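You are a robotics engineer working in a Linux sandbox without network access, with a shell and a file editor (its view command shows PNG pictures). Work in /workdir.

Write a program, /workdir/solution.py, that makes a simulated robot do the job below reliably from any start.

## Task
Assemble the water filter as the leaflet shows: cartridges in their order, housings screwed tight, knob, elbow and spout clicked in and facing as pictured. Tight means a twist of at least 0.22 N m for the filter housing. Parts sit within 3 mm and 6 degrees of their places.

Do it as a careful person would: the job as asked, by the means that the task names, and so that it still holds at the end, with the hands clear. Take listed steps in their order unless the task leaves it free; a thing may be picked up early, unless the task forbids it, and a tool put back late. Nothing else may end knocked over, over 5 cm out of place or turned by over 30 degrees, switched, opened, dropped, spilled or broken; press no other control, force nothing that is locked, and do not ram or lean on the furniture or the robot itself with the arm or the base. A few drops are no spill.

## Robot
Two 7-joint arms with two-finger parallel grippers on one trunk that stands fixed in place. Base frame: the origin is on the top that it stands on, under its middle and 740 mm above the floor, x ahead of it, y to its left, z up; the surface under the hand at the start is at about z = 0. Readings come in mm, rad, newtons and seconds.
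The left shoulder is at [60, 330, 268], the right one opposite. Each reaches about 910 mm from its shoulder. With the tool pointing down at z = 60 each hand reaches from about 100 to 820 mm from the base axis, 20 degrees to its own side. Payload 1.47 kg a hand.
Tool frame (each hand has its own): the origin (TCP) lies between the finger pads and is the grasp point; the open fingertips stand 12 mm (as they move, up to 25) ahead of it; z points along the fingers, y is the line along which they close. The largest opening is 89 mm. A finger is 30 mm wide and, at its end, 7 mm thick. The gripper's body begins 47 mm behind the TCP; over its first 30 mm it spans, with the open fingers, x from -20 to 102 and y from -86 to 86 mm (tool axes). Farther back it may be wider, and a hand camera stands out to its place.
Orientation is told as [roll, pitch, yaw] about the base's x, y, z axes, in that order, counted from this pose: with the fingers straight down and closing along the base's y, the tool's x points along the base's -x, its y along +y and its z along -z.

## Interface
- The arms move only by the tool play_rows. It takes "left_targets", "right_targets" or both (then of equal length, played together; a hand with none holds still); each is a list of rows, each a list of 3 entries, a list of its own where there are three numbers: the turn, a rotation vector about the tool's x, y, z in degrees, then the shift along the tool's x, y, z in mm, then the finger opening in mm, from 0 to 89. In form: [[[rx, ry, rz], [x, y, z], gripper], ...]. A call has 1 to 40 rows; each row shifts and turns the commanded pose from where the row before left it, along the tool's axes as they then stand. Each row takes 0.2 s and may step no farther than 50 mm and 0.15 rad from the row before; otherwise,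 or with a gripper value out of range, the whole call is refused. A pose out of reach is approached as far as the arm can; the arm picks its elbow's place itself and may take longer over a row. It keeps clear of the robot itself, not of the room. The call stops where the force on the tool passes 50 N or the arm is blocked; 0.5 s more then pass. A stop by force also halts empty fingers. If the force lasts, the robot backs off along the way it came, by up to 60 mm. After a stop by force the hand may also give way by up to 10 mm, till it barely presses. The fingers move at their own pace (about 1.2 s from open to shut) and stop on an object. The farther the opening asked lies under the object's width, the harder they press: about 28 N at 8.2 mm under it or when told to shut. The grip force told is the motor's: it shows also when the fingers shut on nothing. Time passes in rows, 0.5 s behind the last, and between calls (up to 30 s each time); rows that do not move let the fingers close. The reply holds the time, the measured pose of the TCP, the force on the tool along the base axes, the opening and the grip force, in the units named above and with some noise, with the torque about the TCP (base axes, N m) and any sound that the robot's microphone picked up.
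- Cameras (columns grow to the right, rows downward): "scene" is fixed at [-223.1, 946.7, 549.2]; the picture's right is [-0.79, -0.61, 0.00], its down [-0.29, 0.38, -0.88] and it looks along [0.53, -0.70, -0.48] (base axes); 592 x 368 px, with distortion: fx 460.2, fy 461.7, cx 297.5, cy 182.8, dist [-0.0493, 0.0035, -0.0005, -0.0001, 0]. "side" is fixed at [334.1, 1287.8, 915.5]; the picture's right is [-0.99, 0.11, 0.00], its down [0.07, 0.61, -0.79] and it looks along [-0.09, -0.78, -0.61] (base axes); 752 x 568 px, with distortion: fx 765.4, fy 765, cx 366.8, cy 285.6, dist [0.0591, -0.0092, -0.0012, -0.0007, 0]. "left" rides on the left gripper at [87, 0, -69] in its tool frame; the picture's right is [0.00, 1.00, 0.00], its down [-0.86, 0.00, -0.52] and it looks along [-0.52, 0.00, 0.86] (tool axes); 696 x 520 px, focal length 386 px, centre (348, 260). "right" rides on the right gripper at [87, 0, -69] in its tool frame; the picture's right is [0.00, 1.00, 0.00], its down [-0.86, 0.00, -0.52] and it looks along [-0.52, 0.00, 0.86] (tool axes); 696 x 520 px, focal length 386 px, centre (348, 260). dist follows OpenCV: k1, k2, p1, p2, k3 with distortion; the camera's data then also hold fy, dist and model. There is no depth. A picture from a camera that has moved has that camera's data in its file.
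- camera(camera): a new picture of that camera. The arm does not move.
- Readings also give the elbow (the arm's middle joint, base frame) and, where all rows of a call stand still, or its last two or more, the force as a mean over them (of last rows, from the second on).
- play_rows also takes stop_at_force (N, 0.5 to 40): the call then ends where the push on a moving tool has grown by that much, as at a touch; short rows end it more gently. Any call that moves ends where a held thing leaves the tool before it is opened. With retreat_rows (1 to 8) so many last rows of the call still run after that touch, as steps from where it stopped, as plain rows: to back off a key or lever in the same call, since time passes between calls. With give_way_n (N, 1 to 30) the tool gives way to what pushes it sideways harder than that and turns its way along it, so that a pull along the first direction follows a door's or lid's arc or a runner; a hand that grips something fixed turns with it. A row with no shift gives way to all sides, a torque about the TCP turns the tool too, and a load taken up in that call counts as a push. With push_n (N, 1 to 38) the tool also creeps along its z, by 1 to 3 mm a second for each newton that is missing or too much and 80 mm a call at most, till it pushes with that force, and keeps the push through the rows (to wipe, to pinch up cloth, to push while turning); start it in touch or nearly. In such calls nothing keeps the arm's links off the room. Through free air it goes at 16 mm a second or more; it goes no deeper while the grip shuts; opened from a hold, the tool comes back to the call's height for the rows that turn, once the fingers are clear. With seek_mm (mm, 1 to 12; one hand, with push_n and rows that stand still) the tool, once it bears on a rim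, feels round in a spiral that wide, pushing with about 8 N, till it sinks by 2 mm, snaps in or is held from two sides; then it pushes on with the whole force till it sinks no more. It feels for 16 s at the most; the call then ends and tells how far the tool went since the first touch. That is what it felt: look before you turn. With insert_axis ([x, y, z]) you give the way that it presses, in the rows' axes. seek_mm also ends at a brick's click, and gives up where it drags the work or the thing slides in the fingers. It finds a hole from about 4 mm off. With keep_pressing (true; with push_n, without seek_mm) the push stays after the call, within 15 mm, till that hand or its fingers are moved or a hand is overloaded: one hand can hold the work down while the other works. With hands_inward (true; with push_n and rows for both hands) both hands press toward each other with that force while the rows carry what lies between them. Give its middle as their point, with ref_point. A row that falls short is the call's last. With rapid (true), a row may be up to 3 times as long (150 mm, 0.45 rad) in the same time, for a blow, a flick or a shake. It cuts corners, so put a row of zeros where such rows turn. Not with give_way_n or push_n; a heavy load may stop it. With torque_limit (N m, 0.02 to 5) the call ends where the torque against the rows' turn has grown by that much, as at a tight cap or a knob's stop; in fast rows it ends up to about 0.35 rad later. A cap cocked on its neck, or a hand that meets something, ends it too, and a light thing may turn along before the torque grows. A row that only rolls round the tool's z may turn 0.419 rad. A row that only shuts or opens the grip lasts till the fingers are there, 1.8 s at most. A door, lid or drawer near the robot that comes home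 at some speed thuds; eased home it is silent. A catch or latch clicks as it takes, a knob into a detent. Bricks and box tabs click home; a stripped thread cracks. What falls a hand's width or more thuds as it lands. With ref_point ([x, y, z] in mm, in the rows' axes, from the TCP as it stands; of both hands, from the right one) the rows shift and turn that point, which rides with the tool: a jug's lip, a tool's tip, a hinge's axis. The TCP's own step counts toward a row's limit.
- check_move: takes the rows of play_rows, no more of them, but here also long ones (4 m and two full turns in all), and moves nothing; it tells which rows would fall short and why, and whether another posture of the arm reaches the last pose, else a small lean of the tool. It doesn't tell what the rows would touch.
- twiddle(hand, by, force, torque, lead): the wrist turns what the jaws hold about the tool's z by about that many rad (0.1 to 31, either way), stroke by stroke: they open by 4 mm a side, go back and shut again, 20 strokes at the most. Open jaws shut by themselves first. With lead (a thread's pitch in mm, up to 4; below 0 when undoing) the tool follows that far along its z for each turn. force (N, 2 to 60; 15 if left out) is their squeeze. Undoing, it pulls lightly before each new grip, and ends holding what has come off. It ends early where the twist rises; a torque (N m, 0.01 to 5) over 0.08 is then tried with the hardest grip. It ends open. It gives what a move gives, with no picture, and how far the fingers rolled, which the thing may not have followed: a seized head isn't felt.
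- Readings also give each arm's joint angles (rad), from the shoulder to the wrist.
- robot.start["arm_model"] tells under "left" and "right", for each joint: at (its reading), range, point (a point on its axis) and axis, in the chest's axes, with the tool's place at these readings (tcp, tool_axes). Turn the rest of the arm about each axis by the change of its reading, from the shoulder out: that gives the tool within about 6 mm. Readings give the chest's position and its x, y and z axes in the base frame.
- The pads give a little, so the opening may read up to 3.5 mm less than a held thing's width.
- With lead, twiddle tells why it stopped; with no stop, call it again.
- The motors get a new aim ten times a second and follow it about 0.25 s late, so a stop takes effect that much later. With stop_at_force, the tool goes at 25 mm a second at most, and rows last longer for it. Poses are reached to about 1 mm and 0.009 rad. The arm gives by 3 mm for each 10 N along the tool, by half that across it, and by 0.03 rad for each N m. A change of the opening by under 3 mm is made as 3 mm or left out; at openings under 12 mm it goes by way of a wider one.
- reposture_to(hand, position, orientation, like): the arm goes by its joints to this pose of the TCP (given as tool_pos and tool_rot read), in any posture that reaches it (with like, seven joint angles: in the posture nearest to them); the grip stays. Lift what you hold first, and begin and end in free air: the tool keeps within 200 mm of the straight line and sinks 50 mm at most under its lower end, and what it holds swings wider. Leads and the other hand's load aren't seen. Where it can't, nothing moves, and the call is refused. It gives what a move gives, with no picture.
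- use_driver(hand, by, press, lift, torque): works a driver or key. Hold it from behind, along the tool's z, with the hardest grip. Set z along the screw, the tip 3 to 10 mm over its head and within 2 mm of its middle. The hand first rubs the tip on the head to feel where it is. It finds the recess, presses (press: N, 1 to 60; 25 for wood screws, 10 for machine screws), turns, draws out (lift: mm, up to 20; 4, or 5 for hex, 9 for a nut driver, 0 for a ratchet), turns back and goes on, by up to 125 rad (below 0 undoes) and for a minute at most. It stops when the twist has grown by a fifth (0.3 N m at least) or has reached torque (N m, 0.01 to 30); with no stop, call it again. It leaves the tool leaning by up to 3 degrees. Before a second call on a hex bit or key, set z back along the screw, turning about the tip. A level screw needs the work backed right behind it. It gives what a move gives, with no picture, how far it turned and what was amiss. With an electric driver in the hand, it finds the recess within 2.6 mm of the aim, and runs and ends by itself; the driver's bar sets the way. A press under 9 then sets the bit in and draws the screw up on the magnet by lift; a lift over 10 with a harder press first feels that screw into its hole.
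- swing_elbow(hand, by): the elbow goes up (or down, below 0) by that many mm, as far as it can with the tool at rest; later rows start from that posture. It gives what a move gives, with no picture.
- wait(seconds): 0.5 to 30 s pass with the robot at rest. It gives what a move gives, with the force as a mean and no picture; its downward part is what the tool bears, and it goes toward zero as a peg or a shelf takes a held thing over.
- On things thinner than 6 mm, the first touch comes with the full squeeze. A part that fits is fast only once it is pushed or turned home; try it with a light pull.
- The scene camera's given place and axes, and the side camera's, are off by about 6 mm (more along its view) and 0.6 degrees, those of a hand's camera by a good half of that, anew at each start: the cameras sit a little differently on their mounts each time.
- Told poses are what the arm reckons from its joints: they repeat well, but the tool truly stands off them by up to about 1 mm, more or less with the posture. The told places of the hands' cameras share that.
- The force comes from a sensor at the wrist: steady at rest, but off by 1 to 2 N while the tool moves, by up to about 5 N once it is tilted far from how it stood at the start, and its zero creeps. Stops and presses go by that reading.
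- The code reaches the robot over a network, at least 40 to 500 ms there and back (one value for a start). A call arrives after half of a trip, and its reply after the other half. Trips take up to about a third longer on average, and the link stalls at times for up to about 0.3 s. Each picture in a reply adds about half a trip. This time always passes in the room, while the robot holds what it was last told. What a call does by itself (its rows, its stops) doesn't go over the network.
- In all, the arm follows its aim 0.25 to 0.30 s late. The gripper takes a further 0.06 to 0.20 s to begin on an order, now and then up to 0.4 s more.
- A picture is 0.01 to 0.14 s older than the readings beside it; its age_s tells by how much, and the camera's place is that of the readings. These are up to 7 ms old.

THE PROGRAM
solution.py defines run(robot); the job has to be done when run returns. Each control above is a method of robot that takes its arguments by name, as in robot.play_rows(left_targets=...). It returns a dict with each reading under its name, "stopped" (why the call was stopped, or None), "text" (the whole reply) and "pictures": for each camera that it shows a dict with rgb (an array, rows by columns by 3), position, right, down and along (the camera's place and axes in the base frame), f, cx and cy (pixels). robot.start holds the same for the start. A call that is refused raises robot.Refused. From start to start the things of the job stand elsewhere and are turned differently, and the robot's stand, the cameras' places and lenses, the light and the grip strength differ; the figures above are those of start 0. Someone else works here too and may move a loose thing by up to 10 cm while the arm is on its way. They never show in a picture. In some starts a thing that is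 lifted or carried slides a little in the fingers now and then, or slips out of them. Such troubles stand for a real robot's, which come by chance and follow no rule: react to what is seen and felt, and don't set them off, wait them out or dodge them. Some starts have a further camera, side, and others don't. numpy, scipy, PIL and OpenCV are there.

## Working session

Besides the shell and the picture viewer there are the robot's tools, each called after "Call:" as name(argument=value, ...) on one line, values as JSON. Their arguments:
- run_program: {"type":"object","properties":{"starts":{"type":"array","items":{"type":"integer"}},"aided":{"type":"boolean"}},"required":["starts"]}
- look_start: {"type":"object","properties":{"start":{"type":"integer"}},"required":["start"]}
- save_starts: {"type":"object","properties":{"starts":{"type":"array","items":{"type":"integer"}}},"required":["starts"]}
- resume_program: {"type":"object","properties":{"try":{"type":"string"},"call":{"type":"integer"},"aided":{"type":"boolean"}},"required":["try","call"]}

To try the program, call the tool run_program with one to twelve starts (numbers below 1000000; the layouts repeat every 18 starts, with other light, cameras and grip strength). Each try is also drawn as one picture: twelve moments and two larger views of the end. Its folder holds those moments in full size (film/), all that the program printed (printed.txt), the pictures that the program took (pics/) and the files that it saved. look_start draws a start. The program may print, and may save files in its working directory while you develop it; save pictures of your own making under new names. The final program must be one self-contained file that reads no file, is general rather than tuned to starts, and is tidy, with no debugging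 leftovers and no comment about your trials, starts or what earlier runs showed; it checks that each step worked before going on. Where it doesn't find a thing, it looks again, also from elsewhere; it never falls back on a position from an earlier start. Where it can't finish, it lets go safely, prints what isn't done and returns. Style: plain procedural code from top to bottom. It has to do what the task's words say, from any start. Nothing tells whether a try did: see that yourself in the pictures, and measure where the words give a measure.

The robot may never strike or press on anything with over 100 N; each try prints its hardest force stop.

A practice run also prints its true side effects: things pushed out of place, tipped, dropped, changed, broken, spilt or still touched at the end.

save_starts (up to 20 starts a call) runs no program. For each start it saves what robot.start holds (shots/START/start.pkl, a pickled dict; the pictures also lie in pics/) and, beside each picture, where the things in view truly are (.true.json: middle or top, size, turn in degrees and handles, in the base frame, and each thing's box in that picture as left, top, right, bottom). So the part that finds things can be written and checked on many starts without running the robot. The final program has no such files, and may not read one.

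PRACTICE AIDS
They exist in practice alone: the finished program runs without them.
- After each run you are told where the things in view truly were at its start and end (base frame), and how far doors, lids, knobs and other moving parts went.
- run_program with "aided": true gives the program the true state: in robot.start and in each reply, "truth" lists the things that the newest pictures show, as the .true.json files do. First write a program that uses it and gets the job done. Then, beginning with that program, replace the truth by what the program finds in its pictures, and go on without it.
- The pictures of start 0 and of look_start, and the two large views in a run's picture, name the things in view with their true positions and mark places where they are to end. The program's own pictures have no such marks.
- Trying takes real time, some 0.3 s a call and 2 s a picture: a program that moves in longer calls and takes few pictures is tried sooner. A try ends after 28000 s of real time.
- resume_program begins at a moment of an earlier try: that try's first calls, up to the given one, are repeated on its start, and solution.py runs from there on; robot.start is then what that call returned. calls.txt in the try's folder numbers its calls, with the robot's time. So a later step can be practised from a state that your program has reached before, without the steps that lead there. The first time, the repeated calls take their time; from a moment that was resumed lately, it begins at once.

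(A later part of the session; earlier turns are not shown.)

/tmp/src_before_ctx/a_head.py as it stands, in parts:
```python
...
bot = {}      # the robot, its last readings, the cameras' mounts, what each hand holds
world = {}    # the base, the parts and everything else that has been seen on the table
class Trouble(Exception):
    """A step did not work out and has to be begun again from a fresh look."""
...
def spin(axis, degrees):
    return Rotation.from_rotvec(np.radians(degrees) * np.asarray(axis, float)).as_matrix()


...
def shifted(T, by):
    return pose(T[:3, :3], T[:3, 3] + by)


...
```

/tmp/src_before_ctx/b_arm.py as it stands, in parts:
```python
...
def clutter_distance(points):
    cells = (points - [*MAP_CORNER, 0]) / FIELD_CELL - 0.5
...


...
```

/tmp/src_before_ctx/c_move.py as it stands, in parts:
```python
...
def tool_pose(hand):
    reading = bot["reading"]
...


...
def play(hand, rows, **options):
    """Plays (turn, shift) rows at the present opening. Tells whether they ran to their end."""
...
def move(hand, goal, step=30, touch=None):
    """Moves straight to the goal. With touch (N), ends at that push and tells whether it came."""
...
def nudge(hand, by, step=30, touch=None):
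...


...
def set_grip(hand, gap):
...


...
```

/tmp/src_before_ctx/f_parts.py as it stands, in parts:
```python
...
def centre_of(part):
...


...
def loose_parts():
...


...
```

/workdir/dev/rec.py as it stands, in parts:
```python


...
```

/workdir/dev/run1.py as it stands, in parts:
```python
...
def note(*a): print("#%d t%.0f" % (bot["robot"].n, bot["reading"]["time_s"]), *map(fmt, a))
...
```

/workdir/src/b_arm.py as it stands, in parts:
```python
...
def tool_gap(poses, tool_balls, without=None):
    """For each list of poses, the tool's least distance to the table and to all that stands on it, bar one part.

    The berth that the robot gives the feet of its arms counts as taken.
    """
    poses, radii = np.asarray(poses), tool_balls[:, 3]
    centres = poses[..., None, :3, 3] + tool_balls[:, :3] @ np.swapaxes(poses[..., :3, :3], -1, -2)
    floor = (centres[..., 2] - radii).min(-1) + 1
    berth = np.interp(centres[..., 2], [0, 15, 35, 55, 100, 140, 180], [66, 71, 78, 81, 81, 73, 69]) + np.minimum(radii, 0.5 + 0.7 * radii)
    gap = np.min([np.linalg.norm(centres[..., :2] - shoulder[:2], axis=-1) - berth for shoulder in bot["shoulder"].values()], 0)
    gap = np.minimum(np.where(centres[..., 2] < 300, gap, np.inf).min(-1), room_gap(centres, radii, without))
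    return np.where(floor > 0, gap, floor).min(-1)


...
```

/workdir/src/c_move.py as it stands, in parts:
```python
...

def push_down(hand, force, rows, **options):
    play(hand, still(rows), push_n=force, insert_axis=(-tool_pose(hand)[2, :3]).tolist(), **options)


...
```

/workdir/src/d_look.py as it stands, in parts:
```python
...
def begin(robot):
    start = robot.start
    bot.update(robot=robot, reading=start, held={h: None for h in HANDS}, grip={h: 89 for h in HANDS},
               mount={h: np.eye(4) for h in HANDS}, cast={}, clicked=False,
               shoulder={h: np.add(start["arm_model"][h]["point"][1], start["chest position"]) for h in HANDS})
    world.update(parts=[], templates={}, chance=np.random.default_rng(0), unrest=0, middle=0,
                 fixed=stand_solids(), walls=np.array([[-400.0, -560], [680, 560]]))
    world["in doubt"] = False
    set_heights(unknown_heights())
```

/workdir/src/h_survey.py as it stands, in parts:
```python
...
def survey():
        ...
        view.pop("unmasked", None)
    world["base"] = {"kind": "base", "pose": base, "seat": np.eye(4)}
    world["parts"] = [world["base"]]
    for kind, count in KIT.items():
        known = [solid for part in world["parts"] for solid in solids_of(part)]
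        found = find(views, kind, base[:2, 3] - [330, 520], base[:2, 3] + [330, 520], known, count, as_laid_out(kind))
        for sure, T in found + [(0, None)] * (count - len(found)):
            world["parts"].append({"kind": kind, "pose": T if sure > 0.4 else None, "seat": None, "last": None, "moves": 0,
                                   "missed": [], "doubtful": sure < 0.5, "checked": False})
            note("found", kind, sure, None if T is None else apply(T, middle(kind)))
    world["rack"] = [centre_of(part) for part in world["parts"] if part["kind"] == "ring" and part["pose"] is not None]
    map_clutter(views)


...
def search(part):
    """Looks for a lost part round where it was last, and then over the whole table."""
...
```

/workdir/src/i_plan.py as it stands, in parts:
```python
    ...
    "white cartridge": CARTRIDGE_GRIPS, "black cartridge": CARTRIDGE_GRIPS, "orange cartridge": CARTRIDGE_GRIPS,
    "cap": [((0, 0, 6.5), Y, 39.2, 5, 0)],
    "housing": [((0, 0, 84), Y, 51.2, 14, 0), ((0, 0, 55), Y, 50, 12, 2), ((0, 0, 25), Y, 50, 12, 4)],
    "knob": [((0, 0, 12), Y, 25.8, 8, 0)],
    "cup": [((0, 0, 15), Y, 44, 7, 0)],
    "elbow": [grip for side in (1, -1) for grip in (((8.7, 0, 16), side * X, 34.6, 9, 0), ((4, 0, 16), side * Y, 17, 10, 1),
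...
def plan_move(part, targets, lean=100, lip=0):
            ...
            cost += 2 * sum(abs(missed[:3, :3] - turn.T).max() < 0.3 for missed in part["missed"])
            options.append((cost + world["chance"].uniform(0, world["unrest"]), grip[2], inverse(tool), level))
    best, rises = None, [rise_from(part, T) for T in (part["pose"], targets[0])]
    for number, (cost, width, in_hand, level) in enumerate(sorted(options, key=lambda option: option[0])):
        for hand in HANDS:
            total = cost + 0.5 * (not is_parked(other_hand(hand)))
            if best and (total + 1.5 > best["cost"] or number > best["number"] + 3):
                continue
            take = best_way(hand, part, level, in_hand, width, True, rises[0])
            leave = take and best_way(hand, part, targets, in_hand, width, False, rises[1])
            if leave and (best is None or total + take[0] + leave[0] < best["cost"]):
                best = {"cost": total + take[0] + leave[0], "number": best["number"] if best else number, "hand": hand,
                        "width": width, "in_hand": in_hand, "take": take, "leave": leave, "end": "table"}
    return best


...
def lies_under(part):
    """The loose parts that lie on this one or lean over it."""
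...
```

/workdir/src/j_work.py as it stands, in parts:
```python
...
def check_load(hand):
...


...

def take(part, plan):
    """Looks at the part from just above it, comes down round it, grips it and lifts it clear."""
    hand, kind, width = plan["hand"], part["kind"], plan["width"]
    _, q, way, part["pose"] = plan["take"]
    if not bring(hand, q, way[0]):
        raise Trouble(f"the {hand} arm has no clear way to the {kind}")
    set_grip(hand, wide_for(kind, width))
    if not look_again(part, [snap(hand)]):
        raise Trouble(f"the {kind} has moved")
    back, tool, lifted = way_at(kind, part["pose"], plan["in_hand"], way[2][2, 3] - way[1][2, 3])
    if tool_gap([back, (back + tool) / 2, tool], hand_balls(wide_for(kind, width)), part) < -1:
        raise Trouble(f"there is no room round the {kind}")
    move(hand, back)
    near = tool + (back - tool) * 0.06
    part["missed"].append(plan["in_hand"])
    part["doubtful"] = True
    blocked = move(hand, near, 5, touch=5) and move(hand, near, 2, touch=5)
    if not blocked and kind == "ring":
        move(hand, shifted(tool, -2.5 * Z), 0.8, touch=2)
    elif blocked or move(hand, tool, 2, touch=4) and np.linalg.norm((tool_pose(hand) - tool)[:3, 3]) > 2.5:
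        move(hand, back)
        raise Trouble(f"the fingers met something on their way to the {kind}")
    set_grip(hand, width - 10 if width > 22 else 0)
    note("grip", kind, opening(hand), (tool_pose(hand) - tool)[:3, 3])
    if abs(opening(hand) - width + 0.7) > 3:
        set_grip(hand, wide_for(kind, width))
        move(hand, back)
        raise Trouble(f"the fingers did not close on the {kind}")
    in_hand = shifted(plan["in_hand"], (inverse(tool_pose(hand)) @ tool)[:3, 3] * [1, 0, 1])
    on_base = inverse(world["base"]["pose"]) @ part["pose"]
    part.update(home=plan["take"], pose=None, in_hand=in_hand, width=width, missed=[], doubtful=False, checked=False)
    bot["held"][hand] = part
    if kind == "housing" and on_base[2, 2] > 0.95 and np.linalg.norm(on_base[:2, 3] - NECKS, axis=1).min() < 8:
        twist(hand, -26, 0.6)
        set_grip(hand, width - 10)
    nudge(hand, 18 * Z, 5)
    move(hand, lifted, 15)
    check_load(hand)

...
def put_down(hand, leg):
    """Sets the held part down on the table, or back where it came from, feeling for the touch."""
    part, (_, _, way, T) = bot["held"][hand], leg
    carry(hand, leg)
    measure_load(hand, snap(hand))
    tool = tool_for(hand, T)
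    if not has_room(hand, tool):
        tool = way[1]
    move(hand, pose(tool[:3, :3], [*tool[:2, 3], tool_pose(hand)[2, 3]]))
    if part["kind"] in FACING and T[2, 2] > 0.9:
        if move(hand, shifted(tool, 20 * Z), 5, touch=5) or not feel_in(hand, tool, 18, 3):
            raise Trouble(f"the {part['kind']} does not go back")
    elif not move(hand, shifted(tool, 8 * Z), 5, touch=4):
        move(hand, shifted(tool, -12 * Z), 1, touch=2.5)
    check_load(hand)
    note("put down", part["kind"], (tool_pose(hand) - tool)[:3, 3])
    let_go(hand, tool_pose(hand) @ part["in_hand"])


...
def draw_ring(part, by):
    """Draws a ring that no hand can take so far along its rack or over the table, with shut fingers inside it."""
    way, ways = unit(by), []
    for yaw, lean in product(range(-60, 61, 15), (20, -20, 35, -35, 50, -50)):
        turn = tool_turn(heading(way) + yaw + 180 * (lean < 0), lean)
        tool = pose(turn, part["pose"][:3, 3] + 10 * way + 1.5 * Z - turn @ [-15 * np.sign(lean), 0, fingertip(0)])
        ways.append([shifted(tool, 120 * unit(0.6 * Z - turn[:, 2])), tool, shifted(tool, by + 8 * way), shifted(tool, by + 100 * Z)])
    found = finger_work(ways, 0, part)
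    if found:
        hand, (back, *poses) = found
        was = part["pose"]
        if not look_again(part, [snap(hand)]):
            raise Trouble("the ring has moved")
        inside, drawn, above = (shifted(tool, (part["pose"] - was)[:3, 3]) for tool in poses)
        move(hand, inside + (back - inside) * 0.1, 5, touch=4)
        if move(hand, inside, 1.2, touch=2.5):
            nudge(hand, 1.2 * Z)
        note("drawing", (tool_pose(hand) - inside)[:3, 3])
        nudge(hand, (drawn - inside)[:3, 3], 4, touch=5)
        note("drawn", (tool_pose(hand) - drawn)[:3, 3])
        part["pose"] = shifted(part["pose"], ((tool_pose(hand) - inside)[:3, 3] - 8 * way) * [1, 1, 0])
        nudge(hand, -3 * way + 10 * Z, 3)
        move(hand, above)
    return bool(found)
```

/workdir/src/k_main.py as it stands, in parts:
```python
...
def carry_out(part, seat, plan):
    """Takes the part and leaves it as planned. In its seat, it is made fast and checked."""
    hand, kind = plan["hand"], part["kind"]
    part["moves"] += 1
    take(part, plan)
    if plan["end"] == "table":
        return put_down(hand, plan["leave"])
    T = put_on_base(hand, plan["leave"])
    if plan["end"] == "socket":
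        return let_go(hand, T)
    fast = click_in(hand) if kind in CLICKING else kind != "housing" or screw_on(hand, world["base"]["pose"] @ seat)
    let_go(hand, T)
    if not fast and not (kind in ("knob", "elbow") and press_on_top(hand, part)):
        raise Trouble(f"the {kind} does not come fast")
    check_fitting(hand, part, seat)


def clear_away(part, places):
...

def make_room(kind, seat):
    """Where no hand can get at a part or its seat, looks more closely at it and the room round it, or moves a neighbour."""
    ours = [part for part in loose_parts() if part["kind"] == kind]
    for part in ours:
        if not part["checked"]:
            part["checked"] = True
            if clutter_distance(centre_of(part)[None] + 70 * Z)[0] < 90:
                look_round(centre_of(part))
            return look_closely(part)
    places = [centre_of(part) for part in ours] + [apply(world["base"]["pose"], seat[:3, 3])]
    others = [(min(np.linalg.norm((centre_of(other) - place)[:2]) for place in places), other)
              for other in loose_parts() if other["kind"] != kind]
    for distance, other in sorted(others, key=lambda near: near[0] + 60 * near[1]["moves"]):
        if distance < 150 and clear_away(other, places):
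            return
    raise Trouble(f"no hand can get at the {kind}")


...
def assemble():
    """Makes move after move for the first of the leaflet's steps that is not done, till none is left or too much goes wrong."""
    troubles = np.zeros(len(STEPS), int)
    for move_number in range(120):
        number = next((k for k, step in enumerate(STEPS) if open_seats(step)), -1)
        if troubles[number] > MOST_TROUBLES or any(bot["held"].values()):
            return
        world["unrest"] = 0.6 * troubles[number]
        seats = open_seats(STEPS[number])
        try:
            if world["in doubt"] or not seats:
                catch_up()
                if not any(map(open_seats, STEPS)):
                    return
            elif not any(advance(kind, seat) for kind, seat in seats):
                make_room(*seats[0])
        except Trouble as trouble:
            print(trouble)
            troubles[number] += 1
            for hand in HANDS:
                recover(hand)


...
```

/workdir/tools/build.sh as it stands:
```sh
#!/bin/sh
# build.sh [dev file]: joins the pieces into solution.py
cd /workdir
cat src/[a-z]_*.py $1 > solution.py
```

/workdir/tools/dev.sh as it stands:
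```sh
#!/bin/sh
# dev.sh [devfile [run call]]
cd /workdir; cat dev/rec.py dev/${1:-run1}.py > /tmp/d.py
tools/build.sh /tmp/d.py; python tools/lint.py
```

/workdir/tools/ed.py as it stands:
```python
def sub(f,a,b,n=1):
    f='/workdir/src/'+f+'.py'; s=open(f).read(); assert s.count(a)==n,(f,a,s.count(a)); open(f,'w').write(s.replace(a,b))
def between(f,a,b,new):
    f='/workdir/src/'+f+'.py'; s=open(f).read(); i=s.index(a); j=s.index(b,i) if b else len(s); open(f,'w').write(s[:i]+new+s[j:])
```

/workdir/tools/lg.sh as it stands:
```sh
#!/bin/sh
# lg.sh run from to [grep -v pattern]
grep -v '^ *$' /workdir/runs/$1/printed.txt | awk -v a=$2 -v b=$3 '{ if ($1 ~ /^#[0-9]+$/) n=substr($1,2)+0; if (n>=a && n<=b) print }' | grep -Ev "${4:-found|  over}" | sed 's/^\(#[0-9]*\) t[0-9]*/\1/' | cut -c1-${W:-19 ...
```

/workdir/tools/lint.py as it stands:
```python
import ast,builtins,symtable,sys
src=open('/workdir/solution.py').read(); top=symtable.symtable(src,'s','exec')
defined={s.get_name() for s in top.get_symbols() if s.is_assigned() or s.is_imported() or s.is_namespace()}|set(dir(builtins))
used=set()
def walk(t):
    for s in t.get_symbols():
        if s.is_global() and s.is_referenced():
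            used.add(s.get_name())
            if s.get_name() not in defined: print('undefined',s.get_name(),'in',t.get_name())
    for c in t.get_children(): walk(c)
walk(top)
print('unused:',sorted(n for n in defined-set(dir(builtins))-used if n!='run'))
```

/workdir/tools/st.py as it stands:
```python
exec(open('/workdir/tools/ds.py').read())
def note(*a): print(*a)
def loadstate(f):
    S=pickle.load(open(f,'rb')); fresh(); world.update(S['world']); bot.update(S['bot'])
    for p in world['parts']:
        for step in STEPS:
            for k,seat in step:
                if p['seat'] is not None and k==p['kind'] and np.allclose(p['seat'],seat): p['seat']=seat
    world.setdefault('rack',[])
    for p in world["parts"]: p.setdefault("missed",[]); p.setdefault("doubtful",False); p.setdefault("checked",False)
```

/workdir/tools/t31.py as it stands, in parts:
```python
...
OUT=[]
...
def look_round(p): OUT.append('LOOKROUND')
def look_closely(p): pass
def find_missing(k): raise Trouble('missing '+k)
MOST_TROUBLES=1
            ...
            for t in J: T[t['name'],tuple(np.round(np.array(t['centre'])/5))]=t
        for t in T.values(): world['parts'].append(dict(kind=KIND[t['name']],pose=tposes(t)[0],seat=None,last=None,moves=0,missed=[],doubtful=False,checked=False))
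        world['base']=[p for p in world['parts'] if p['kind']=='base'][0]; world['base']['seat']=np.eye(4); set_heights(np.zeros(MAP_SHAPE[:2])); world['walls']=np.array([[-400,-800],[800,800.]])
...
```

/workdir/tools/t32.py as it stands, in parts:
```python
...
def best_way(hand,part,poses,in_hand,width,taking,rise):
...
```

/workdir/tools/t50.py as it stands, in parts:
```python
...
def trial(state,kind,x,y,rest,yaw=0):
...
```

```bash
cd /workdir; cat > /tmp/e3.py <<'EOF'
exec(open('/workdir/tools/ed.py').read())
sub('i_plan','''"cap": [((0, 0, 6.5), Y, 39.2, 5, 0)],''','''"cap": [((0, 0, 6.5), Y, 39.2, 5, 0), ((0, 0, 3.5), Y, 39.2, 5, 3)],''')
sub('i_plan','''"cup": [((0, 0, 15), Y, 44, 7, 0)],''','''"cup": [((0, 0, 15), Y, 44, 7, 0), ((0, 0, 6), Y, 44, 7, 3)],''')
sub('j_work',', doubtful=False, checked=False)',', doubtful=False)')
sub('h_survey','"checked": False','"remedies": 0')
sub('h_survey','checked=False','remedies=0')
between('k_main','def make_room(','    places = [centre_of','''def make_room(kind, seat):
    """Where no hand can get at a part or its seat: looks more closely, then shifts the part, then its neighbours."""
    ours = [part for part in loose_parts() if part["kind"] == kind]
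    for part in sorted(ours, key=lambda part: part["remedies"]):
        part["remedies"] += 1
        if part["remedies"] == 1:
            if clutter_distance(centre_of(part)[None] + 70 * Z)[0] < 90:
                look_round(centre_of(part))
            return look_closely(part)
        if part["remedies"] % 3 == 2 and not lies_under(part) and clear_away(part, [centre_of(part)]):
            return
''')
EOF
python /tmp/e3.py; sed -i 's/p.setdefault("checked",False)/p.setdefault("remedies",0)/' tools/st.py; sed -i 's/checked=False/remedies=0/' tools/t31.py; tools/dev.sh
cat > tools/t51.py <<'EOF'
import sys; seed=int(sys.argv[1]); cases=sys.argv[2].split(','); N=int(sys.argv[3]); sys.argv[1:]=['lib']
exec(open('/workdir/tools/t50.py').read())
rng=np.random.default_rng(seed); MOST_TROUBLES=0
for case in cases:
    kind,rest=case.split(':'); kind=kind+' cartridge' if kind=='white' else kind; n=0
    while n<N:
        run=rng.choice(sorted(glob.glob('/workdir/runs/036_*')))
        m=re.search(r'^#(\d+) t\d+ == MOVE '+kind,open(run+'/printed.txt').read(),re.M)
        if not m: continue
        st=run+'/state_%s.pkl'%m[1]; loadstate(st); b=world['base']['pose'][:3,3]
        x,y=round(rng.uniform(60,540)),round(b[1]+rng.uniform(-430,430))
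        if clutter_distance(np.array([[x,y,15.]]))[0]<(55 if kind in('housing','spout','white cartridge') else 28): continue
        if trial(st,kind,x,y,rest,int(rng.integers(24))*15) is not None: n+=1; print('     ',st[14:],flush=True) if not OUT or 0 else 0
EOF
(timeout 560 python tools/t51.py 1 cup:I,cap:I,knob:I 4 > /tmp/o1 2>&1 &  timeout 560 python tools/t51.py 2 cup:R,cap:R,knob:R,white:R,housing:I 4 > /tmp/o2 2>&1; wait); cat /tmp/o1 /tmp/o2
```

```text
unused: ['time']
cup I 516 -161 180 OK 75s cup*T r 60>30 c20 | cup r 60>30 c11
cup I 210 278 330 FAIL 455s 
      036_start97/state_569.pkl
cup R 203 486 90 OK 5s cup*T l 30>60 c5 | cup l 0>0 c3
cup R 348 342 30 OK 0s cup l 60>30 c9
cup R 86 -54 60 OK 23s cup*T r 30>30 c40 | cup*T l 30>60 c18 | cup l 0>0 c3
cup R 364 547 300 OK 7s cup*T l 30>60 c5 | cup l 0>0 c3
cap R 248 -62 105 OK 35s cap l 0>0 c3 | cap l 0>0 c3 | cap*T r 45>45 c22 | cap*T l 30>60 c7 | cap l 0>0 c3
cap R 305 331 315 OK 12s cap l 0>0 c3 | cap l 15>15 c5 | cap*T l 30>60 c7 | cap r 0>0 c3
cap R 213 710 75 OK 5s cap l 0>0 c3 | cap l 0>0 c3 | cap*T l 30>60 c7 | cap l 0>0 c3
cap R 157 475 30 OK 6s cap l 0>0 c3 | cap r 0>0 c3 | cap*T l 30>60 c6 | cap l 0>0 c3
knob R 474 0 165 OK 49s knob*T r 30>30 c10 | knob*T l 30>60 c7 | knob r 0>0 c2
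knob R 355 498 150 OK 7s knob*T l 30>60 c7 | knob l 0>0 c3
knob R 392 6 270 OK 13s knob*T l 30>60 c9 | knob l 0>0 c2
knob R 164 -148 180 OK 43s knob*T r 15>15 c20 | knob*T r 30>60 c8 | knob l 0>0 c4
white cartridge R 397 57 90 OK 0s white l 45>45 c10
white cartridge R 461 116 240 OK 12s white*T l 0>90 c10 | white l 0>0 c0
white cartridge R 344 368 270 OK 0s white l 60>30 c4
white cartridge R 154 -288 165 OK 52s housi*T r 14>15 c5 | white*T r 15>75 c11 | white l 0>0 c0
```

```bash
cd /workdir; cat > /tmp/e4.py <<'EOF'
exec(open('/workdir/tools/ed.py').read())
sub('i_plan','''            take = best_way(hand, part, level, in_hand, width, True, rises[0])
''','''            key = hand, np.round([part["pose"], in_hand], 2).tobytes()
            if key not in world["takes"]:
                world["takes"][key] = best_way(hand, part, level, in_hand, width, True, rises[0])
            take = world["takes"][key]
''')
sub('k_main','''        world["unrest"] = 0.6 * troubles[number]
''','''        world.update(unrest=0.6 * troubles[number], takes={})
''')
EOF
python /tmp/e4.py; tools/dev.sh; sed -i 's/^    world.setdefault(.rack.,\[\])$/&; world["takes"]={}/' tools/st.py; sed -i 's/^def look_closely(p): pass/def look_closely(p): OUT.append("LOOK")/' tools/t31.py;  python tools/t50.py runs/036_start97/state_569.pkl cup 210 278 I; python tools/t32.py 0 cup | tail -7
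```

```text
unused: ['time']
cup I 210.0 278.0 0 FAIL 18s LOOK
    leave r 
[[132.0, 134.0], [112.0, 494.0], [92.0, 594.0], [92.0, 694.0], [452.0, 334.0], [452.0, 234.0], [492.0, 654.0], [452.0, 454.0]]
clearing False
    take l 0:-2 15:-1 30:-11 45:-3 60:-11 75:-15 90:-48
    take r 0:-2 15:-1 30:-11 45:-3 60:-11 75:-15 90:-48
    leave l 
    leave r 
```

```bash
cd /workdir; cat > /tmp/e5.py <<'EOF'
exec(open('/workdir/tools/ed.py').read())
sub('b_arm','''    return np.where(floor > 0, gap, floor).min(-1)''','''    return np.where(floor > 0, gap + world["daring"], floor).min(-1)''')
sub('b_arm','''    The berth that the robot gives the feet of its arms counts as taken.
''','''    The berth that the robot gives the feet of its arms counts as taken. Where nothing else helps, margins are used up.
''')
sub('d_look','unrest=0, middle=0,','unrest=0, daring=0, middle=0,')
sub('k_main','''    raise Trouble(f"no hand can get at the {kind}")''','''    world["daring"] = 3
    raise Trouble(f"no hand can get at the {kind}")''')
sub('k_main','''    take(part, plan)
    if plan["end"] == "table":''','''    take(part, plan)
    if plan["end"] == "table":''')
sub('k_main','''        raise Trouble(f"the {kind} does not come fast")
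''','''        raise Trouble(f"the {kind} does not come fast")
    world["daring"] = 0
''')
EOF
python /tmp/e5.py; tools/dev.sh; sed -i 's/world\["takes"\]={}/world["takes"]={}; world["daring"]=0/' tools/st.py; sed -i 's/MOST_TROUBLES=0/MOST_TROUBLES=1/' tools/t51.py
(timeout 570 python tools/t51.py 1 cup:I,cap:I,knob:I 4 > /tmp/o1 2>&1 &  timeout 570 python tools/t51.py 2 housing:I,spout:A,spout:B,elbow:B 4 > /tmp/o2 2>&1; wait); cat /tmp/o1 /tmp/o2 | sed 's/cap l 0>0 c. | //g; s/housing/hous/'
```

```text
unused: ['time']
cup I 516 -161 180 OK 13s cup*T r 60>30 c20 | cup r 60>30 c11
cup I 210 278 330 FAIL 18s LOOK
cup I 422 210 0 OK 30s cup*T l 60>30 c16 | cup*T l 30>60 c5 | cup l 0>0 c3
cup I 438 175 105 OK 20s cup*T l 60>30 c16 | cup*T l 30>60 c6 | cup l 0>0 c3
cap I 124 93 150 OK 13s cap*T l 60>30 c28 | cap*T l 30>60 c7 | cap l 0>0 c3
cap I 186 430 60 OK 7s cap*T l 60>30 c13 | cap*T l 30>60 c6 | cap l 0>0 c3
cap I 293 508 90 OK 10s cap r 0>0 c4 | cap*T l 60>30 c14 | cap*T l 30>60 c7 | cap l 0>0 c3
cap I 137 543 90 OK 11s cap l 15>15 c5 | cap*T l 60>30 c19 | cap*T l 30>60 c6 | cap l 0>0 c3
knob I 116 251 180 FAIL 8s LOOK | knob*T l 30>30 c6
knob I 354 503 270 FAIL 6s LOOK | knob*T l 0>0 c0
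knob I 368 297 15 FAIL 8s LOOK | knob*T l 0>0 c0
knob I 185 388 210 FAIL 13s LOOK | knob*T l 15>15 c3 | cup*T l 16>15 c1 | knob*T l 0>0 c1
hous I 203 485 90 OK 140s housi*T r 0>0 c6 | housi*T l 30>60 c4 | housi l 0>0 c2 | housi*T l 60>30 c7 | housi*T l 30>60 c4 | housi l 0>0 c2 | housi*T l 0>0 c17 | housi*T l 30>60 c5 | housi l 0>0 c2
hous I 348 341 30 OK 80s housi*T l 14>75 c10 | housi l 0>0 c2 | housi*T l 60>30 c8 | housi*T l 45>45 c4 | housi l 0>0 c2 | housi*T r 30>30 c15 | housi*T r 45>45 c6 | housi l 0>0 c3
hous I 364 546 300 OK 89s housi*T l 14>75 c10 | housi l 0>0 c2 | housi*T l 60>30 c7 | housi*T l 45>45 c4 | housi l 0>0 c2 | housi*T r 30>30 c18 | housi*T r 45>45 c6 | housi l 0>0 c3
hous I 248 -62 105 OK 44s housi*T l 44>45 c6 | housi l 0>0 c2 | housi*T l 44>45 c10 | housi l 0>0 c2 | housi*T l 60>30 c18 | housi*T l 45>45 c5 | housi l 0>0 c2
spout A 305 330 315 OK 1s spout*S r 15>75 c8 | spout l 0>0 c1
spout A 213 708 75 OK 0s spout*S l 30>60 c5 | spout l 0>0 c0
spout A 157 474 30 OK 8s spout*T l 0>0 c12 | spout*S l 45>45 c6 | spout l 0>0 c1
spout A 474 -1 165 FAIL 4s LOOKROUND | LOOK
spout B 355 498 150 OK 0s spout*S l 30>60 c6 | spout l 0>0 c1
spout B 397 157 0 OK 0s spout*S l 30>60 c5 | spout l 0>0 c1
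spout B 461 -103 315 OK 1s spout*S r 15>75 c8 | spout l 0>0 c1
spout B 344 435 345 OK 1s spout*S l 45>45 c5 | spout l 0>0 c0
elbow B 154 61 135 OK 8s elbow*T l 0>0 c17 | elbow*S l 15>75 c11 | elbow l 0>0 c4
elbow B 302 428 285 OK 1s elbow*S l 15>75 c11 | elbow r 0>0 c5
elbow B 202 575 90 OK 1s elbow*S l 15>75 c18 | elbow l 0>0 c10
elbow B 66 169 165 OK 1s elbow*S l 0>90 c22 | elbow l 0>0 c4
```

```bash
cd /workdir; cat > /tmp/e6.py <<'EOF'
exec(open('/workdir/tools/ed.py').read())
sub('i_plan','''"knob": [((0, 0, 12), Y, 25.8, 8, 0)],''','''"knob": [((0, 0, 12), Y, 25.8, 8, 0), ((0, 0, 4), Y, 25.8, 8, 4)],''')
EOF
python /tmp/e6.py; tools/dev.sh; timeout 300 python tools/t51.py 1 knob:I 3; for r in 103:160:215 107:305:350 92:95:150 92:295:335 90:140:190; do IFS=: read a b c <<< $r; echo "-- $a"; W=130 tools/lg.sh 036_start$a $b $c "found|  over|in hand| aim|cartridge top"; done
```

```text
unused: ['time']
knob I 516 -162 180 OK 29s knob*T r 60>30 c22 | knob*T l 30>60 c6 | knob l 0>0 c2
knob I 210 278 330 OK 32s LOOK | knob*T l 15>15 c8 | knob*T l 60>30 c23 | knob*T l 30>60 c11 | knob l 15>15 c7
knob I 422 210 0 OK 27s knob*T l 60>30 c16 | knob*T l 30>60 c6 | knob l 0>0 c2
-- 103
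#166 ring? 4 0.57 0.27
#166 == MOVE ring left seat 11.14 lean 0>0 [160.9 383.3 13.6] -> [264.8 31.6 51.4]
#171 look_again ring 1 0.88 [-0.1 -1.1 0.0] 0.11
#175 grip ring 0.00 [-0.2 0.2 7.8]
the fingers did not close on the ring
#190 look_again ring 3 0.85 [-0.0 0.5 0.5] 0.08
#193 look_again ring 1 0.92 [0.5 -0.2 -0.0] 0.08
#195 drawing [-0.4 0.0 0.3]
#196 drawn [-71.9 -14.1 0.5]
#198 == MOVE ring left seat 10.72 lean 0>0 [171.1 384.2 14.1] -> [264.8 31.6 51.4]
#203 look_again ring 1 0.86 [0.3 0.1 0.1] 0.13
#207 grip ring 8.70 [0.5 0.0 -0.9]
-- 107
#307 seated? cap 1 0.82 [0.7 0.4 -1.1] 0.56 0.00
#307 == MOVE cap right seat 3.60 lean 0>0 [433.3 97.5 4.9] -> [313.9 80.2 110.8]
#313 look_again cap 1 0.94 [-0.8 -0.2 0.1] 0.18
#317 grip cap 28.90 [-0.0 0.2 -0.3]
the fingers did not close on the cap
#336 look_again cap 4 0.00 [-1.7 -0.8 0.0] 0.01
#336 == MOVE cap left seat 6.50 lean 0>0 [461.0 150.1 5.6] -> [313.9 80.2 110.8]
#339 look_again cap 1 0.90 [0.4 0.9 0.1] 0.15
#343 grip cap 39.30 [-0.0 0.1 0.3]
-- 92
#101 ring? 1 0.58 0.73
#113 ring? 4 0.30 0.65
the ring is not home
#119 pressed False [0.2 0.1 -0.4] [-0.1 -0.1 0.0]
#123 ring? 1 0.67 0.55
#123 == MOVE ring left seat 3.54 lean 0>0 [360.7 333.3 13.5] -> [318.2 69.0 51.1]
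#126 look_again ring 1 0.96 [0.1 -0.2 0.1] 0.19
#130 grip ring 9.20 [-0.2 0.2 -0.1]
#144   felt 0 [0.0 0.0 0.0] [0.0 -0.0 -1.5]
-- 92
#298 seated? cap 1 0.91 [0.3 -0.7 -0.9] 0.06 0.00
#298 == MOVE cap left seat 3.46 lean 0>0 [428.4 103.0 4.9] -> [318.4 68.9 111.2]
#301 look_again cap 1 0.90 [-1.0 -0.1 0.1] 0.20
#305 grip cap 28.90 [-0.1 0.5 0.2]
the fingers did not close on the cap
#322 look_again cap 4 0.00 [-0.4 0.4 0.0] 0.00
#322 == MOVE cap left seat 6.04 lean 0>0 [396.4 46.2 5.4] -> [318.4 68.9 111.2]
#326 look_again cap 1 0.52 [0.3 -0.4 -0.1] 0.03
#330 grip cap 38.90 [-0.3 0.0 0.2]
-- 90
#144 ring? 1 0.76 0.86
#156 ring? 4 0.32 0.86
the ring is not home
#162 pressed False [-0.3 -0.2 0.9] [0.2 -0.2 -0.7]
#166 ring? 1 0.55 0.45
#166 == MOVE ring left seat 7.81 lean 0>0 [87.8 474.2 13.0] -> [264.9 212.8 51.0]
#172 look_again ring 1 0.95 [0.9 0.5 0.1] 0.17
#176 grip ring 9.90 [-0.4 0.3 0.3]
```

```bash
cd /workdir; cat > /tmp/e7.py <<'EOF'
exec(open('/workdir/tools/ed.py').read())
sub('c_move','''def push_down(''','''def touch_down(hand, tool, beyond, step, touch):
    """Lowers the tool to this pose and so far beyond it, till it touches. An early touch may be noise, and is tried again."""
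    goal = shifted(tool, -beyond * Z)
    if move(hand, goal, step, touch) and tool_pose(hand)[2, 3] > tool[2, 3] + 2:
        move(hand, goal, step, touch + 1)


def push_down(''')
sub('j_work','move(hand, shifted(tool, -2.5 * Z), 0.8, touch=2)','touch_down(hand, tool, 2.5, 0.8, 2)')
sub('j_work','''    elif not move(hand, shifted(tool, 8 * Z), 5, touch=4):
        move(hand, shifted(tool, -12 * Z), 1, touch=2.5)
''','''    else:
        move(hand, shifted(tool, 8 * Z), 5, touch=4)
        touch_down(hand, tool, 12, 1, 2.5)
''')
sub('j_work','''        if move(hand, inside, 1.2, touch=2.5):
            nudge(hand, 1.2 * Z)
''','''        if move(hand, inside, 1.2, touch=2.5):
            nudge(hand, 1.2 * Z)
''')
EOF
python /tmp/e7.py; tools/dev.sh; cat > tools/stat.py <<'EOF'
import glob,re,sys,collections
for f in sorted(glob.glob('/workdir/runs/%s*/printed.txt'%sys.argv[1])):
    out=[]
    for blk in open(f).read().split('== MOVE ')[1:]:
        kind=blk.split()[0]; n=blk.count('felt'); s=''
        if n>1: s+=' f%d'%n
        if 'pushed' in blk: s+=' p%d'%blk.count('pushed')
        if 'sought' in blk: s+=' seek'
        pr=re.findall(r'press (\d+) \[(.*?)\] \[.*?\] (\w+)',blk)
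        if pr: s+=' %sN%s z%s'%(pr[-1][0],'' if pr[-1][2]=='True' else '!NOCLICK',pr[-1][1].split()[2])
        if 'on top' in blk: s+=' TOP'
        if 'pull' in blk: s+=' PULL'
        if blk.count('twiddle')>1: s+=' tw%d'%blk.count('twiddle')
        sl=[max(abs(float(x)) for x in m.split()) for m in re.findall(r'in hand .*? \[(.*?)\]',blk)]
        if sl and max(sl)>2: s+=' slid%.0f'%max(sl)
        if s: out.append(kind[:5]+s)
    print(f.split('/')[-2][9:],' | '.join(out))
EOF
python tools/stat.py 036; grep -h twiddle runs/036_start9[05]/printed.txt | cut -c1-330 | head -3
```

```text
unused: ['time']
101 white f2 | housi tw2 | knob 20N z-1.7
102 white f4 | housi tw2 | housi tw2 | knob p1 17N z-1.0 | elbow p1 17N z-1.3 | spout 17N z-1.5
103 ring slid2 | white f3 | black f3 | cap f3 | cap f5 | housi tw2 | housi tw2 | knob 17N z-1.4 | elbow p1 14N z-0.9 | spout p1 17N z-1.9
104 white f2 | cap f5 | housi tw2 | housi tw2 | housi tw2 | knob p1 17N z-1.0 | cup f3 | elbow p1 17N z-1.2 | spout p1 17N z-1.4
106 black f3 | cap f3 | housi tw2 | knob p1 seek 20N z-3.8 | elbow p1 14N z-0.8 | spout 17N z-2.2
107 cap f6 | cap f3 | housi tw2 | housi tw2 | knob p1 20N z-1.1 | elbow p1 17N z-0.8 | spout f3 p3 17N z-2.1 slid8
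90 cap f3 | cap slid2 | housi tw2 | housi tw2 | housi f4 slid21 | knob 20N z-6.8 | elbow p1 17N z-1.0 slid2 | spout 14N z-9.0 slid20
92 white f5 | cap f3 | housi tw2 | housi tw2 | housi tw2 | knob p1 17N z-1.1 | spout f3 p3 17N z-1.9 slid8 | elbow p1 | elbow f2 p2 17N z-1.0
95 ring slid3 | white f2 | housi tw2 | housi tw2 | knob p1 seek 14N z-2.3 | elbow p1 17N z-1.3 | spout f5 p5 20N z-3.3 slid4
97 housi tw2 | knob 14N z-1.5 | elbow p1 | elbow p1 17N z-0.6 | spout 17N z-1.4
98 white f2 | cap f6 | knob 14N z-1.3 | elbow 14N z-0.9 | spout 14N z-1.8
99 housi tw2 | housi tw2 | knob p1 20N z-5.7 | cup slid3 | elbow p1 17N z-1.1 | spout 17N z-1.5
#485 t904   twiddle [264.7 295.6 130.5]  fingers rolled: 17.104 strokes: 6
#486 t929   twiddle [264.4 295.0 128.9] fingers rolled: 1.815 strokes: 3 stopped: the twist at the wrist rose to the torque asked for
#535 t1104   twiddle [264.9 213.3 132.3]  fingers rolled: 18.85 strokes: 7
```

```bash
cd /workdir; cat > dev/x6.py <<'EOF'
exec(open('/workdir/dev/run1.py').read())
MOST_TROUBLES = 9
DROPPED = set()
_take = take
def take(part, plan):
    _take(part, plan)
    hand, kind = plan["hand"], part["kind"]
    rng = np.random.default_rng(int(abs(world["base"]["pose"][1, 3]) * 100) + len(DROPPED))
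    if kind not in DROPPED:
        DROPPED.add(kind)
        if rng.uniform() < 0.75:
            g = bot["grip"][hand]
            R = tool_pose(hand)[:3, :3]
            turn = R.T @ (spin(Z, rng.uniform(0, 360)) @ X) * 6
            play(hand, [(turn, np.zeros(3))] * int(rng.integers(1, 5)))
            set_grip(hand, min(89, part["width"] + 14)); set_grip(hand, g)
            note("DROP", kind)
            check_load(hand)
_click_in = click_in
def click_in(hand):
    if bot["held"][hand]["kind"] != "spout" and int(world["base"]["pose"][1, 3]) % 2 and bot["held"][hand]["kind"] + "x" not in DROPPED:
        DROPPED.add(bot["held"][hand]["kind"] + "x")
        old = push_down
        globals()["push_down"] = lambda hand, force, rows, **o: old(hand, 6, rows, **o)
        try: return _click_in(hand)
        finally: globals()["push_down"] = old
    return _click_in(hand)
EOF
cat dev/run1.py > /tmp/x.py; tail -n +2 dev/x6.py >> /tmp/x.py; cp /tmp/x.py dev/x6full.py; tools/dev.sh x6full
```

```text
unused: ['time']
```

Call:
run_program(starts=[109,111,112,114,118,123], aided=true)

```text
start 109: the program ran to its end; ended at 2048 s after 1091 calls; force stops 0; side effects: none; picture: runs/037_start109/film.png
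truly, at the start (base frame, mm): filter base middle [302.0, 159.0, 29.0], turned -91.0 degrees; sealing ring middle [232.0, 531.0, 13.0], turned 87.0 degrees; sediment cartridge middle [414.0, 609.0, 43.0], turned -152.0 degrees; cartridge cap middle [275.0, 447.0, 6.0], turned 5.0 degrees; sealing ring middle [315.0, 527.0, 13.0], turned 87.0 degrees; carbon cartridge middle [109.0, 579.0, 43.0], turned 180.0 degrees; cartridge cap middle [418.0, 293.0, 6.0], turned 28.0 degrees; sealing ring middle [398.0, 523.0, 13.0], turned 87.0 degrees; mineral cartridge middle [510.0, 577.0, 43.0], turned 22.0 degrees; cartridge cap middle [440.0, 198.0, 6.0], turned 170.0 degrees; drip cup middle [451.0, 0.0, 10.0], turned -112.0 degrees; filter housing middle [147.0, 150.0, 26.0], turned -138.0 degrees; filter housing middle [182.0, -125.0, 26.0], turned 166.0 degrees; filter housing middle [460.0, 112.0, 26.0], turned -2.0 degrees; filter spout middle [379.0, -109.0, 88.0], turned -81.0 degrees; inlet elbow middle [149.0, 8.0, 8.0], turned 21.0 degrees
truly, at the end (base frame, mm): filter base middle [302.0, 160.0, 29.0], turned -90.0 degrees; sealing ring middle [322.0, 177.0, 34.0], turned 0.0 degrees; sediment cartridge middle [323.0, 260.0, 75.0], turned -159.0 degrees; cartridge cap middle [322.0, 96.0, 117.0], turned -101.0 degrees; sealing ring middle [324.0, 259.0, 34.0], turned 175.0 degrees; carbon cartridge middle [323.0, 177.0, 75.0], turned 149.0 degrees; cartridge cap middle [323.0, 259.0, 117.0], turned -1.0 degrees; sealing ring middle [322.0, 94.0, 34.0], turned 121.0 degrees; mineral cartridge middle [322.0, 96.0, 75.0], turned -172.0 degrees; cartridge cap middle [323.0, 177.0, 117.0], turned 96.0 degrees; drip cup middle [273.0, 22.0, 42.0], turned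 72.0 degrees; filter housing middle [322.0, 96.0, 86.0], turned 49.0 degrees; filter housing middle [323.0, 260.0, 86.0], turned -82.0 degrees; filter housing middle [322.0, 178.0, 86.0], turned -32.0 degrees; filter spout middle [379.0, -109.0, 88.0], turned -81.0 degrees; inlet elbow middle [149.0, 8.0, 8.0], turned 21.0 degrees

start 111: the program ran to its end; ended at 2270 s after 1139 calls; force stops 0; side effects: none; picture: runs/037_start111/film.png
truly, at the start (base frame, mm): filter base middle [308.0, 50.0, 29.0], turned -93.0 degrees; sealing ring middle [286.0, 349.0, 13.0], turned 100.0 degrees; sediment cartridge middle [191.0, 109.0, 43.0], turned 131.0 degrees; cartridge cap middle [466.0, 277.0, 6.0], turned 158.0 degrees; sealing ring middle [368.0, 364.0, 13.0], turned 100.0 degrees; carbon cartridge middle [570.0, 323.0, 43.0], turned 116.0 degrees; cartridge cap middle [148.0, 219.0, 6.0], turned -50.0 degrees; sealing ring middle [450.0, 378.0, 13.0], turned 100.0 degrees; mineral cartridge middle [190.0, 371.0, 43.0], turned -171.0 degrees; cartridge cap middle [169.0, 5.0, 6.0], turned 105.0 degrees; drip cup middle [196.0, -85.0, 10.0], turned 101.0 degrees; filter housing middle [311.0, -200.0, 26.0], turned -44.0 degrees; filter housing middle [496.0, -269.0, 26.0], turned -79.0 degrees; filter housing middle [468.0, -41.0, 26.0], turned 47.0 degrees; filter spout middle [300.0, -313.0, 88.0], turned -93.0 degrees; inlet elbow middle [380.0, -162.0, 8.0], turned -103.0 degrees
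truly, at the end (base frame, mm): filter base middle [308.0, 50.0, 29.0], turned -93.0 degrees; sealing ring middle [323.0, -15.0, 34.0], turned -77.0 degrees; sediment cartridge middle [333.0, 149.0, 75.0], turned 142.0 degrees; cartridge cap middle [334.0, 148.0, 117.0], turned 140.0 degrees; sealing ring middle [334.0, 148.0, 34.0], turned -159.0 degrees; carbon cartridge middle [329.0, 66.0, 75.0], turned -76.0 degrees; cartridge cap middle [324.0, -15.0, 117.0], turned -54.0 degrees; sealing ring middle [329.0, 68.0, 34.0], turned 131.0 degrees; mineral cartridge middle [324.0, -15.0, 75.0], turned 81.0 degrees; cartridge cap middle [329.0, 66.0, 117.0], turned 102.0 degrees; drip cup middle [272.0, -86.0, 42.0], turned 127.0 degrees; filter housing middle [324.0, -15.0, 86.0], turned -89.0 degrees; filter housing middle [333.0, 149.0, 86.0], turned -100.0 degrees; filter housing middle [329.0, 67.0, 86.0], turned -82.0 degrees; filter spout middle [343.0, -302.0, 16.0], turned 108.0 degrees; inlet elbow middle [287.0, 212.0, 54.0], turned -95.0 degrees

start 112: the program ran to its end; ended at 2353 s after 1169 calls; force stops 0; side effects: none; picture: runs/037_start112/film.png
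truly, at the start (base frame, mm): filter base middle [271.0, -71.0, 29.0], turned -93.0 degrees; sealing ring middle [210.0, 187.0, 13.0], turned 93.0 degrees; sediment cartridge middle [497.0, 265.0, 43.0], turned -51.0 degrees; cartridge cap middle [385.0, 281.0, 6.0], turned 173.0 degrees; sealing ring middle [292.0, 192.0, 13.0], turned 93.0 degrees; carbon cartridge middle [146.0, 44.0, 43.0], turned 162.0 degrees; cartridge cap middle [463.0, 168.0, 6.0], turned -142.0 degrees; sealing ring middle [375.0, 197.0, 13.0], turned 93.0 degrees; mineral cartridge middle [127.0, 134.0, 43.0], turned -131.0 degrees; cartridge cap middle [261.0, -334.0, 6.0], turned -40.0 degrees; drip cup middle [137.0, -77.0, 10.0], turned -127.0 degrees; filter housing middle [40.0, -209.0, 26.0], turned 34.0 degrees; filter housing middle [423.0, -94.0, 26.0], turned -25.0 degrees; filter housing middle [349.0, -350.0, 26.0], turned 91.0 degrees; filter spout middle [288.0, -453.0, 88.0], turned -94.0 degrees; inlet elbow middle [421.0, -244.0, 8.0], turned -36.0 degrees
truly, at the end (base frame, mm): filter base middle [271.0, -71.0, 29.0], turned -93.0 degrees; sealing ring middle [288.0, -137.0, 34.0], turned 43.0 degrees; sediment cartridge middle [296.0, 28.0, 75.0], turned -84.0 degrees; cartridge cap middle [293.0, -54.0, 117.0], turned 5.0 degrees; sealing ring middle [292.0, -56.0, 34.0], turned -31.0 degrees; carbon cartridge middle [293.0, -54.0, 75.0], turned -45.0 degrees; cartridge cap middle [296.0, 28.0, 117.0], turned -50.0 degrees; sealing ring middle [297.0, 28.0, 34.0], turned 81.0 degrees; mineral cartridge middle [287.0, -136.0, 75.0], turned 93.0 degrees; cartridge cap middle [287.0, -136.0, 117.0], turned 32.0 degrees; drip cup middle [235.0, -206.0, 42.0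], turned -138.0 degrees; filter housing middle [292.0, -54.0, 86.0], turned -61.0 degrees; filter housing middle [287.0, -136.0, 86.0], turned 160.0 degrees; filter housing middle [297.0, 28.0, 86.0], turned 125.0 degrees; filter spout middle [255.0, -421.0, 21.0], turned -93.0 degrees; inlet elbow middle [250.0, 91.0, 54.0], turned -92.0 degrees

start 114: the program ran to its end; ended at 2145 s after 1142 calls; force stops 0; side effects: none; picture: runs/037_start114/film.png
truly, at the start (base frame, mm): filter base middle [322.0, 6.0, 29.0], turned -93.0 degrees; sealing ring middle [156.0, 374.0, 13.0], turned 84.0 degrees; sediment cartridge middle [40.0, 162.0, 43.0], turned -22.0 degrees; cartridge cap middle [429.0, 325.0, 6.0], turned 21.0 degrees; sealing ring middle [238.0, 365.0, 13.0], turned 84.0 degrees; carbon cartridge middle [401.0, 460.0, 43.0], turned 155.0 degrees; cartridge cap middle [195.0, 230.0, 6.0], turned 51.0 degrees; sealing ring middle [321.0, 356.0, 13.0], turned 84.0 degrees; mineral cartridge middle [468.0, 175.0, 43.0], turned 99.0 degrees; cartridge cap middle [485.0, 60.0, 6.0], turned 27.0 degrees; drip cup middle [101.0, -70.0, 10.0], turned 43.0 degrees; filter housing middle [539.0, -237.0, 26.0], turned 88.0 degrees; filter housing middle [170.0, 104.0, 26.0], turned -98.0 degrees; filter housing middle [480.0, -49.0, 26.0], turned -86.0 degrees; filter spout middle [359.0, -281.0, 88.0], turned -98.0 degrees; inlet elbow middle [181.0, -88.0, 8.0], turned -26.0 degrees
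truly, at the end (base frame, mm): filter base middle [322.0, 6.0, 29.0], turned -93.0 degrees; sealing ring middle [339.0, -59.0, 34.0], turned -69.0 degrees; sediment cartridge middle [346.0, 105.0, 75.0], turned -24.0 degrees; cartridge cap middle [346.0, 104.0, 117.0], turned -12.0 degrees; sealing ring middle [342.0, 24.0, 34.0], turned -132.0 degrees; carbon cartridge middle [343.0, 23.0, 75.0], turned -36.0 degrees; cartridge cap middle [339.0, -59.0, 117.0], turned -147.0 degrees; sealing ring middle [347.0, 106.0, 34.0], turned 9.0 degrees; mineral cartridge middle [339.0, -58.0, 75.0], turned -174.0 degrees; cartridge cap middle [343.0, 23.0, 117.0], turned 10.0 degrees; drip cup middle [287.0, -130.0, 42.0], turned -5.0 degrees; filter housing middle [343.0, 23.0, 86.0], turned -123.0 degrees; filter housing middle [347.0, 105.0, 86.0], turned 173.0 degrees; filter housing middle [339.0, -59.0, 86.0], turned -91.0 degrees; filter spout middle [359.0, -281.0, 88.0], turned -98.0 degrees; inlet elbow middle [96.0, 138.0, 8.0], turned -135.0 degrees

start 118: the program ran to its end; ended at 1768 s after 817 calls; force stops 0; side effects: none; picture: runs/037_start118/film.png
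truly, at the start (base frame, mm): filter base middle [312.0, 169.0, 29.0], turned -92.0 degrees; sealing ring middle [281.0, 432.0, 13.0], turned 74.0 degrees; sediment cartridge middle [533.0, 526.0, 43.0], turned -157.0 degrees; cartridge cap middle [458.0, 226.0, 6.0], turned -105.0 degrees; sealing ring middle [361.0, 410.0, 13.0], turned 74.0 degrees; carbon cartridge middle [159.0, 344.0, 43.0], turned -61.0 degrees; cartridge cap middle [116.0, 167.0, 6.0], turned 21.0 degrees; sealing ring middle [441.0, 387.0, 13.0], turned 74.0 degrees; mineral cartridge middle [190.0, 412.0, 43.0], turned 135.0 degrees; cartridge cap middle [151.0, 51.0, 6.0], turned 0.0 degrees; drip cup middle [483.0, -120.0, 10.0], turned 12.0 degrees; filter housing middle [431.0, 86.0, 26.0], turned 76.0 degrees; filter housing middle [572.0, -178.0, 26.0], turned -108.0 degrees; filter housing middle [147.0, -134.0, 26.0], turned 20.0 degrees; filter spout middle [373.0, -177.0, 88.0], turned -90.0 degrees; inlet elbow middle [152.0, 44.0, 19.0], turned -162.0 degrees
truly, at the end (base frame, mm): filter base middle [312.0, 169.0, 29.0], turned -92.0 degrees; sealing ring middle [331.0, 105.0, 34.0], turned -66.0 degrees; sediment cartridge middle [335.0, 268.0, 75.0], turned -11.0 degrees; cartridge cap middle [333.0, 186.0, 117.0], turned -101.0 degrees; sealing ring middle [335.0, 269.0, 34.0], turned 55.0 degrees; carbon cartridge middle [333.0, 186.0, 75.0], turned -23.0 degrees; cartridge cap middle [335.0, 268.0, 117.0], turned 49.0 degrees; sealing ring middle [333.0, 185.0, 34.0], turned 86.0 degrees; mineral cartridge middle [329.0, 105.0, 75.0], turned -35.0 degrees; cartridge cap middle [330.0, 105.0, 117.0], turned -31.0 degrees; drip cup middle [483.0, -120.0, 10.0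], turned 12.0 degrees; filter housing middle [335.0, 269.0, 86.0], turned 127.0 degrees; filter housing middle [332.0, 187.0, 86.0], turned 73.0 degrees; filter housing middle [296.0, -41.0, 26.0], turned 88.0 degrees; filter spout middle [373.0, -177.0, 88.0], turned -90.0 degrees; inlet elbow middle [190.0, 479.0, 8.0], turned -45.0 degrees

start 123: the program ran to its end; ended at 622 s after 405 calls; force stops 0; side effects: none; picture: runs/037_start123/film.png
truly, at the start (base frame, mm): filter base middle [287.0, 335.0, 29.0], turned -92.0 degrees; sealing ring middle [262.0, 654.0, 13.0], turned 85.0 degrees; sediment cartridge middle [140.0, 626.0, 43.0], turned 71.0 degrees; cartridge cap middle [116.0, 510.0, 6.0], turned -78.0 degrees; sealing ring middle [345.0, 646.0, 13.0], turned 85.0 degrees; carbon cartridge middle [444.0, 562.0, 43.0], turned -29.0 degrees; cartridge cap middle [321.0, 734.0, 6.0], turned 135.0 degrees; sealing ring middle [427.0, 639.0, 13.0], turned 85.0 degrees; mineral cartridge middle [143.0, 407.0, 43.0], turned -22.0 degrees; cartridge cap middle [454.0, 189.0, 6.0], turned -119.0 degrees; drip cup middle [402.0, 419.0, 10.0], turned 67.0 degrees; filter housing middle [446.0, 303.0, 26.0], turned 104.0 degrees; filter housing middle [46.0, 144.0, 26.0], turned -180.0 degrees; filter housing middle [548.0, 50.0, 26.0], turned 166.0 degrees; filter spout middle [394.0, 86.0, 88.0], turned -79.0 degrees; inlet elbow middle [548.0, -25.0, 8.0], turned -161.0 degrees
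truly, at the end (base frame, mm): filter base middle [287.0, 335.0, 29.0], turned -92.0 degrees; sealing ring middle [309.0, 435.0, 34.0], turned 140.0 degrees; sediment cartridge middle [140.0, 626.0, 43.0], turned 71.0 degrees; cartridge cap middle [116.0, 510.0, 6.0], turned -78.0 degrees; sealing ring middle [308.0, 353.0, 34.0], turned 147.0 degrees; carbon cartridge middle [444.0, 562.0, 43.0], turned -29.0 degrees; cartridge cap middle [321.0, 734.0, 6.0], turned 135.0 degrees; sealing ring middle [448.0, 638.0, 9.0], turned 71.0 degrees; mineral cartridge middle [143.0, 407.0, 43.0], turned -22.0 degrees; cartridge cap middle [454.0, 189.0, 6.0], turned -119.0 degrees; drip cup middle [402.0, 419.0, 10.0], turned 67.0 degrees; filter housing middle [446.0, 303.0, 26.0], turned 104.0 degrees; filter housing middle [46.0, 144.0, 26.0], turned -180.0 degrees; filter housing middle [548.0, 50.0, 26.0], turned 166.0 degrees; filter spout middle [394.0, 86.0, 88.0], turned -79.0 degrees; tap knob middle [407.0, 483.0, 10.0], turned -28.0 degrees
```

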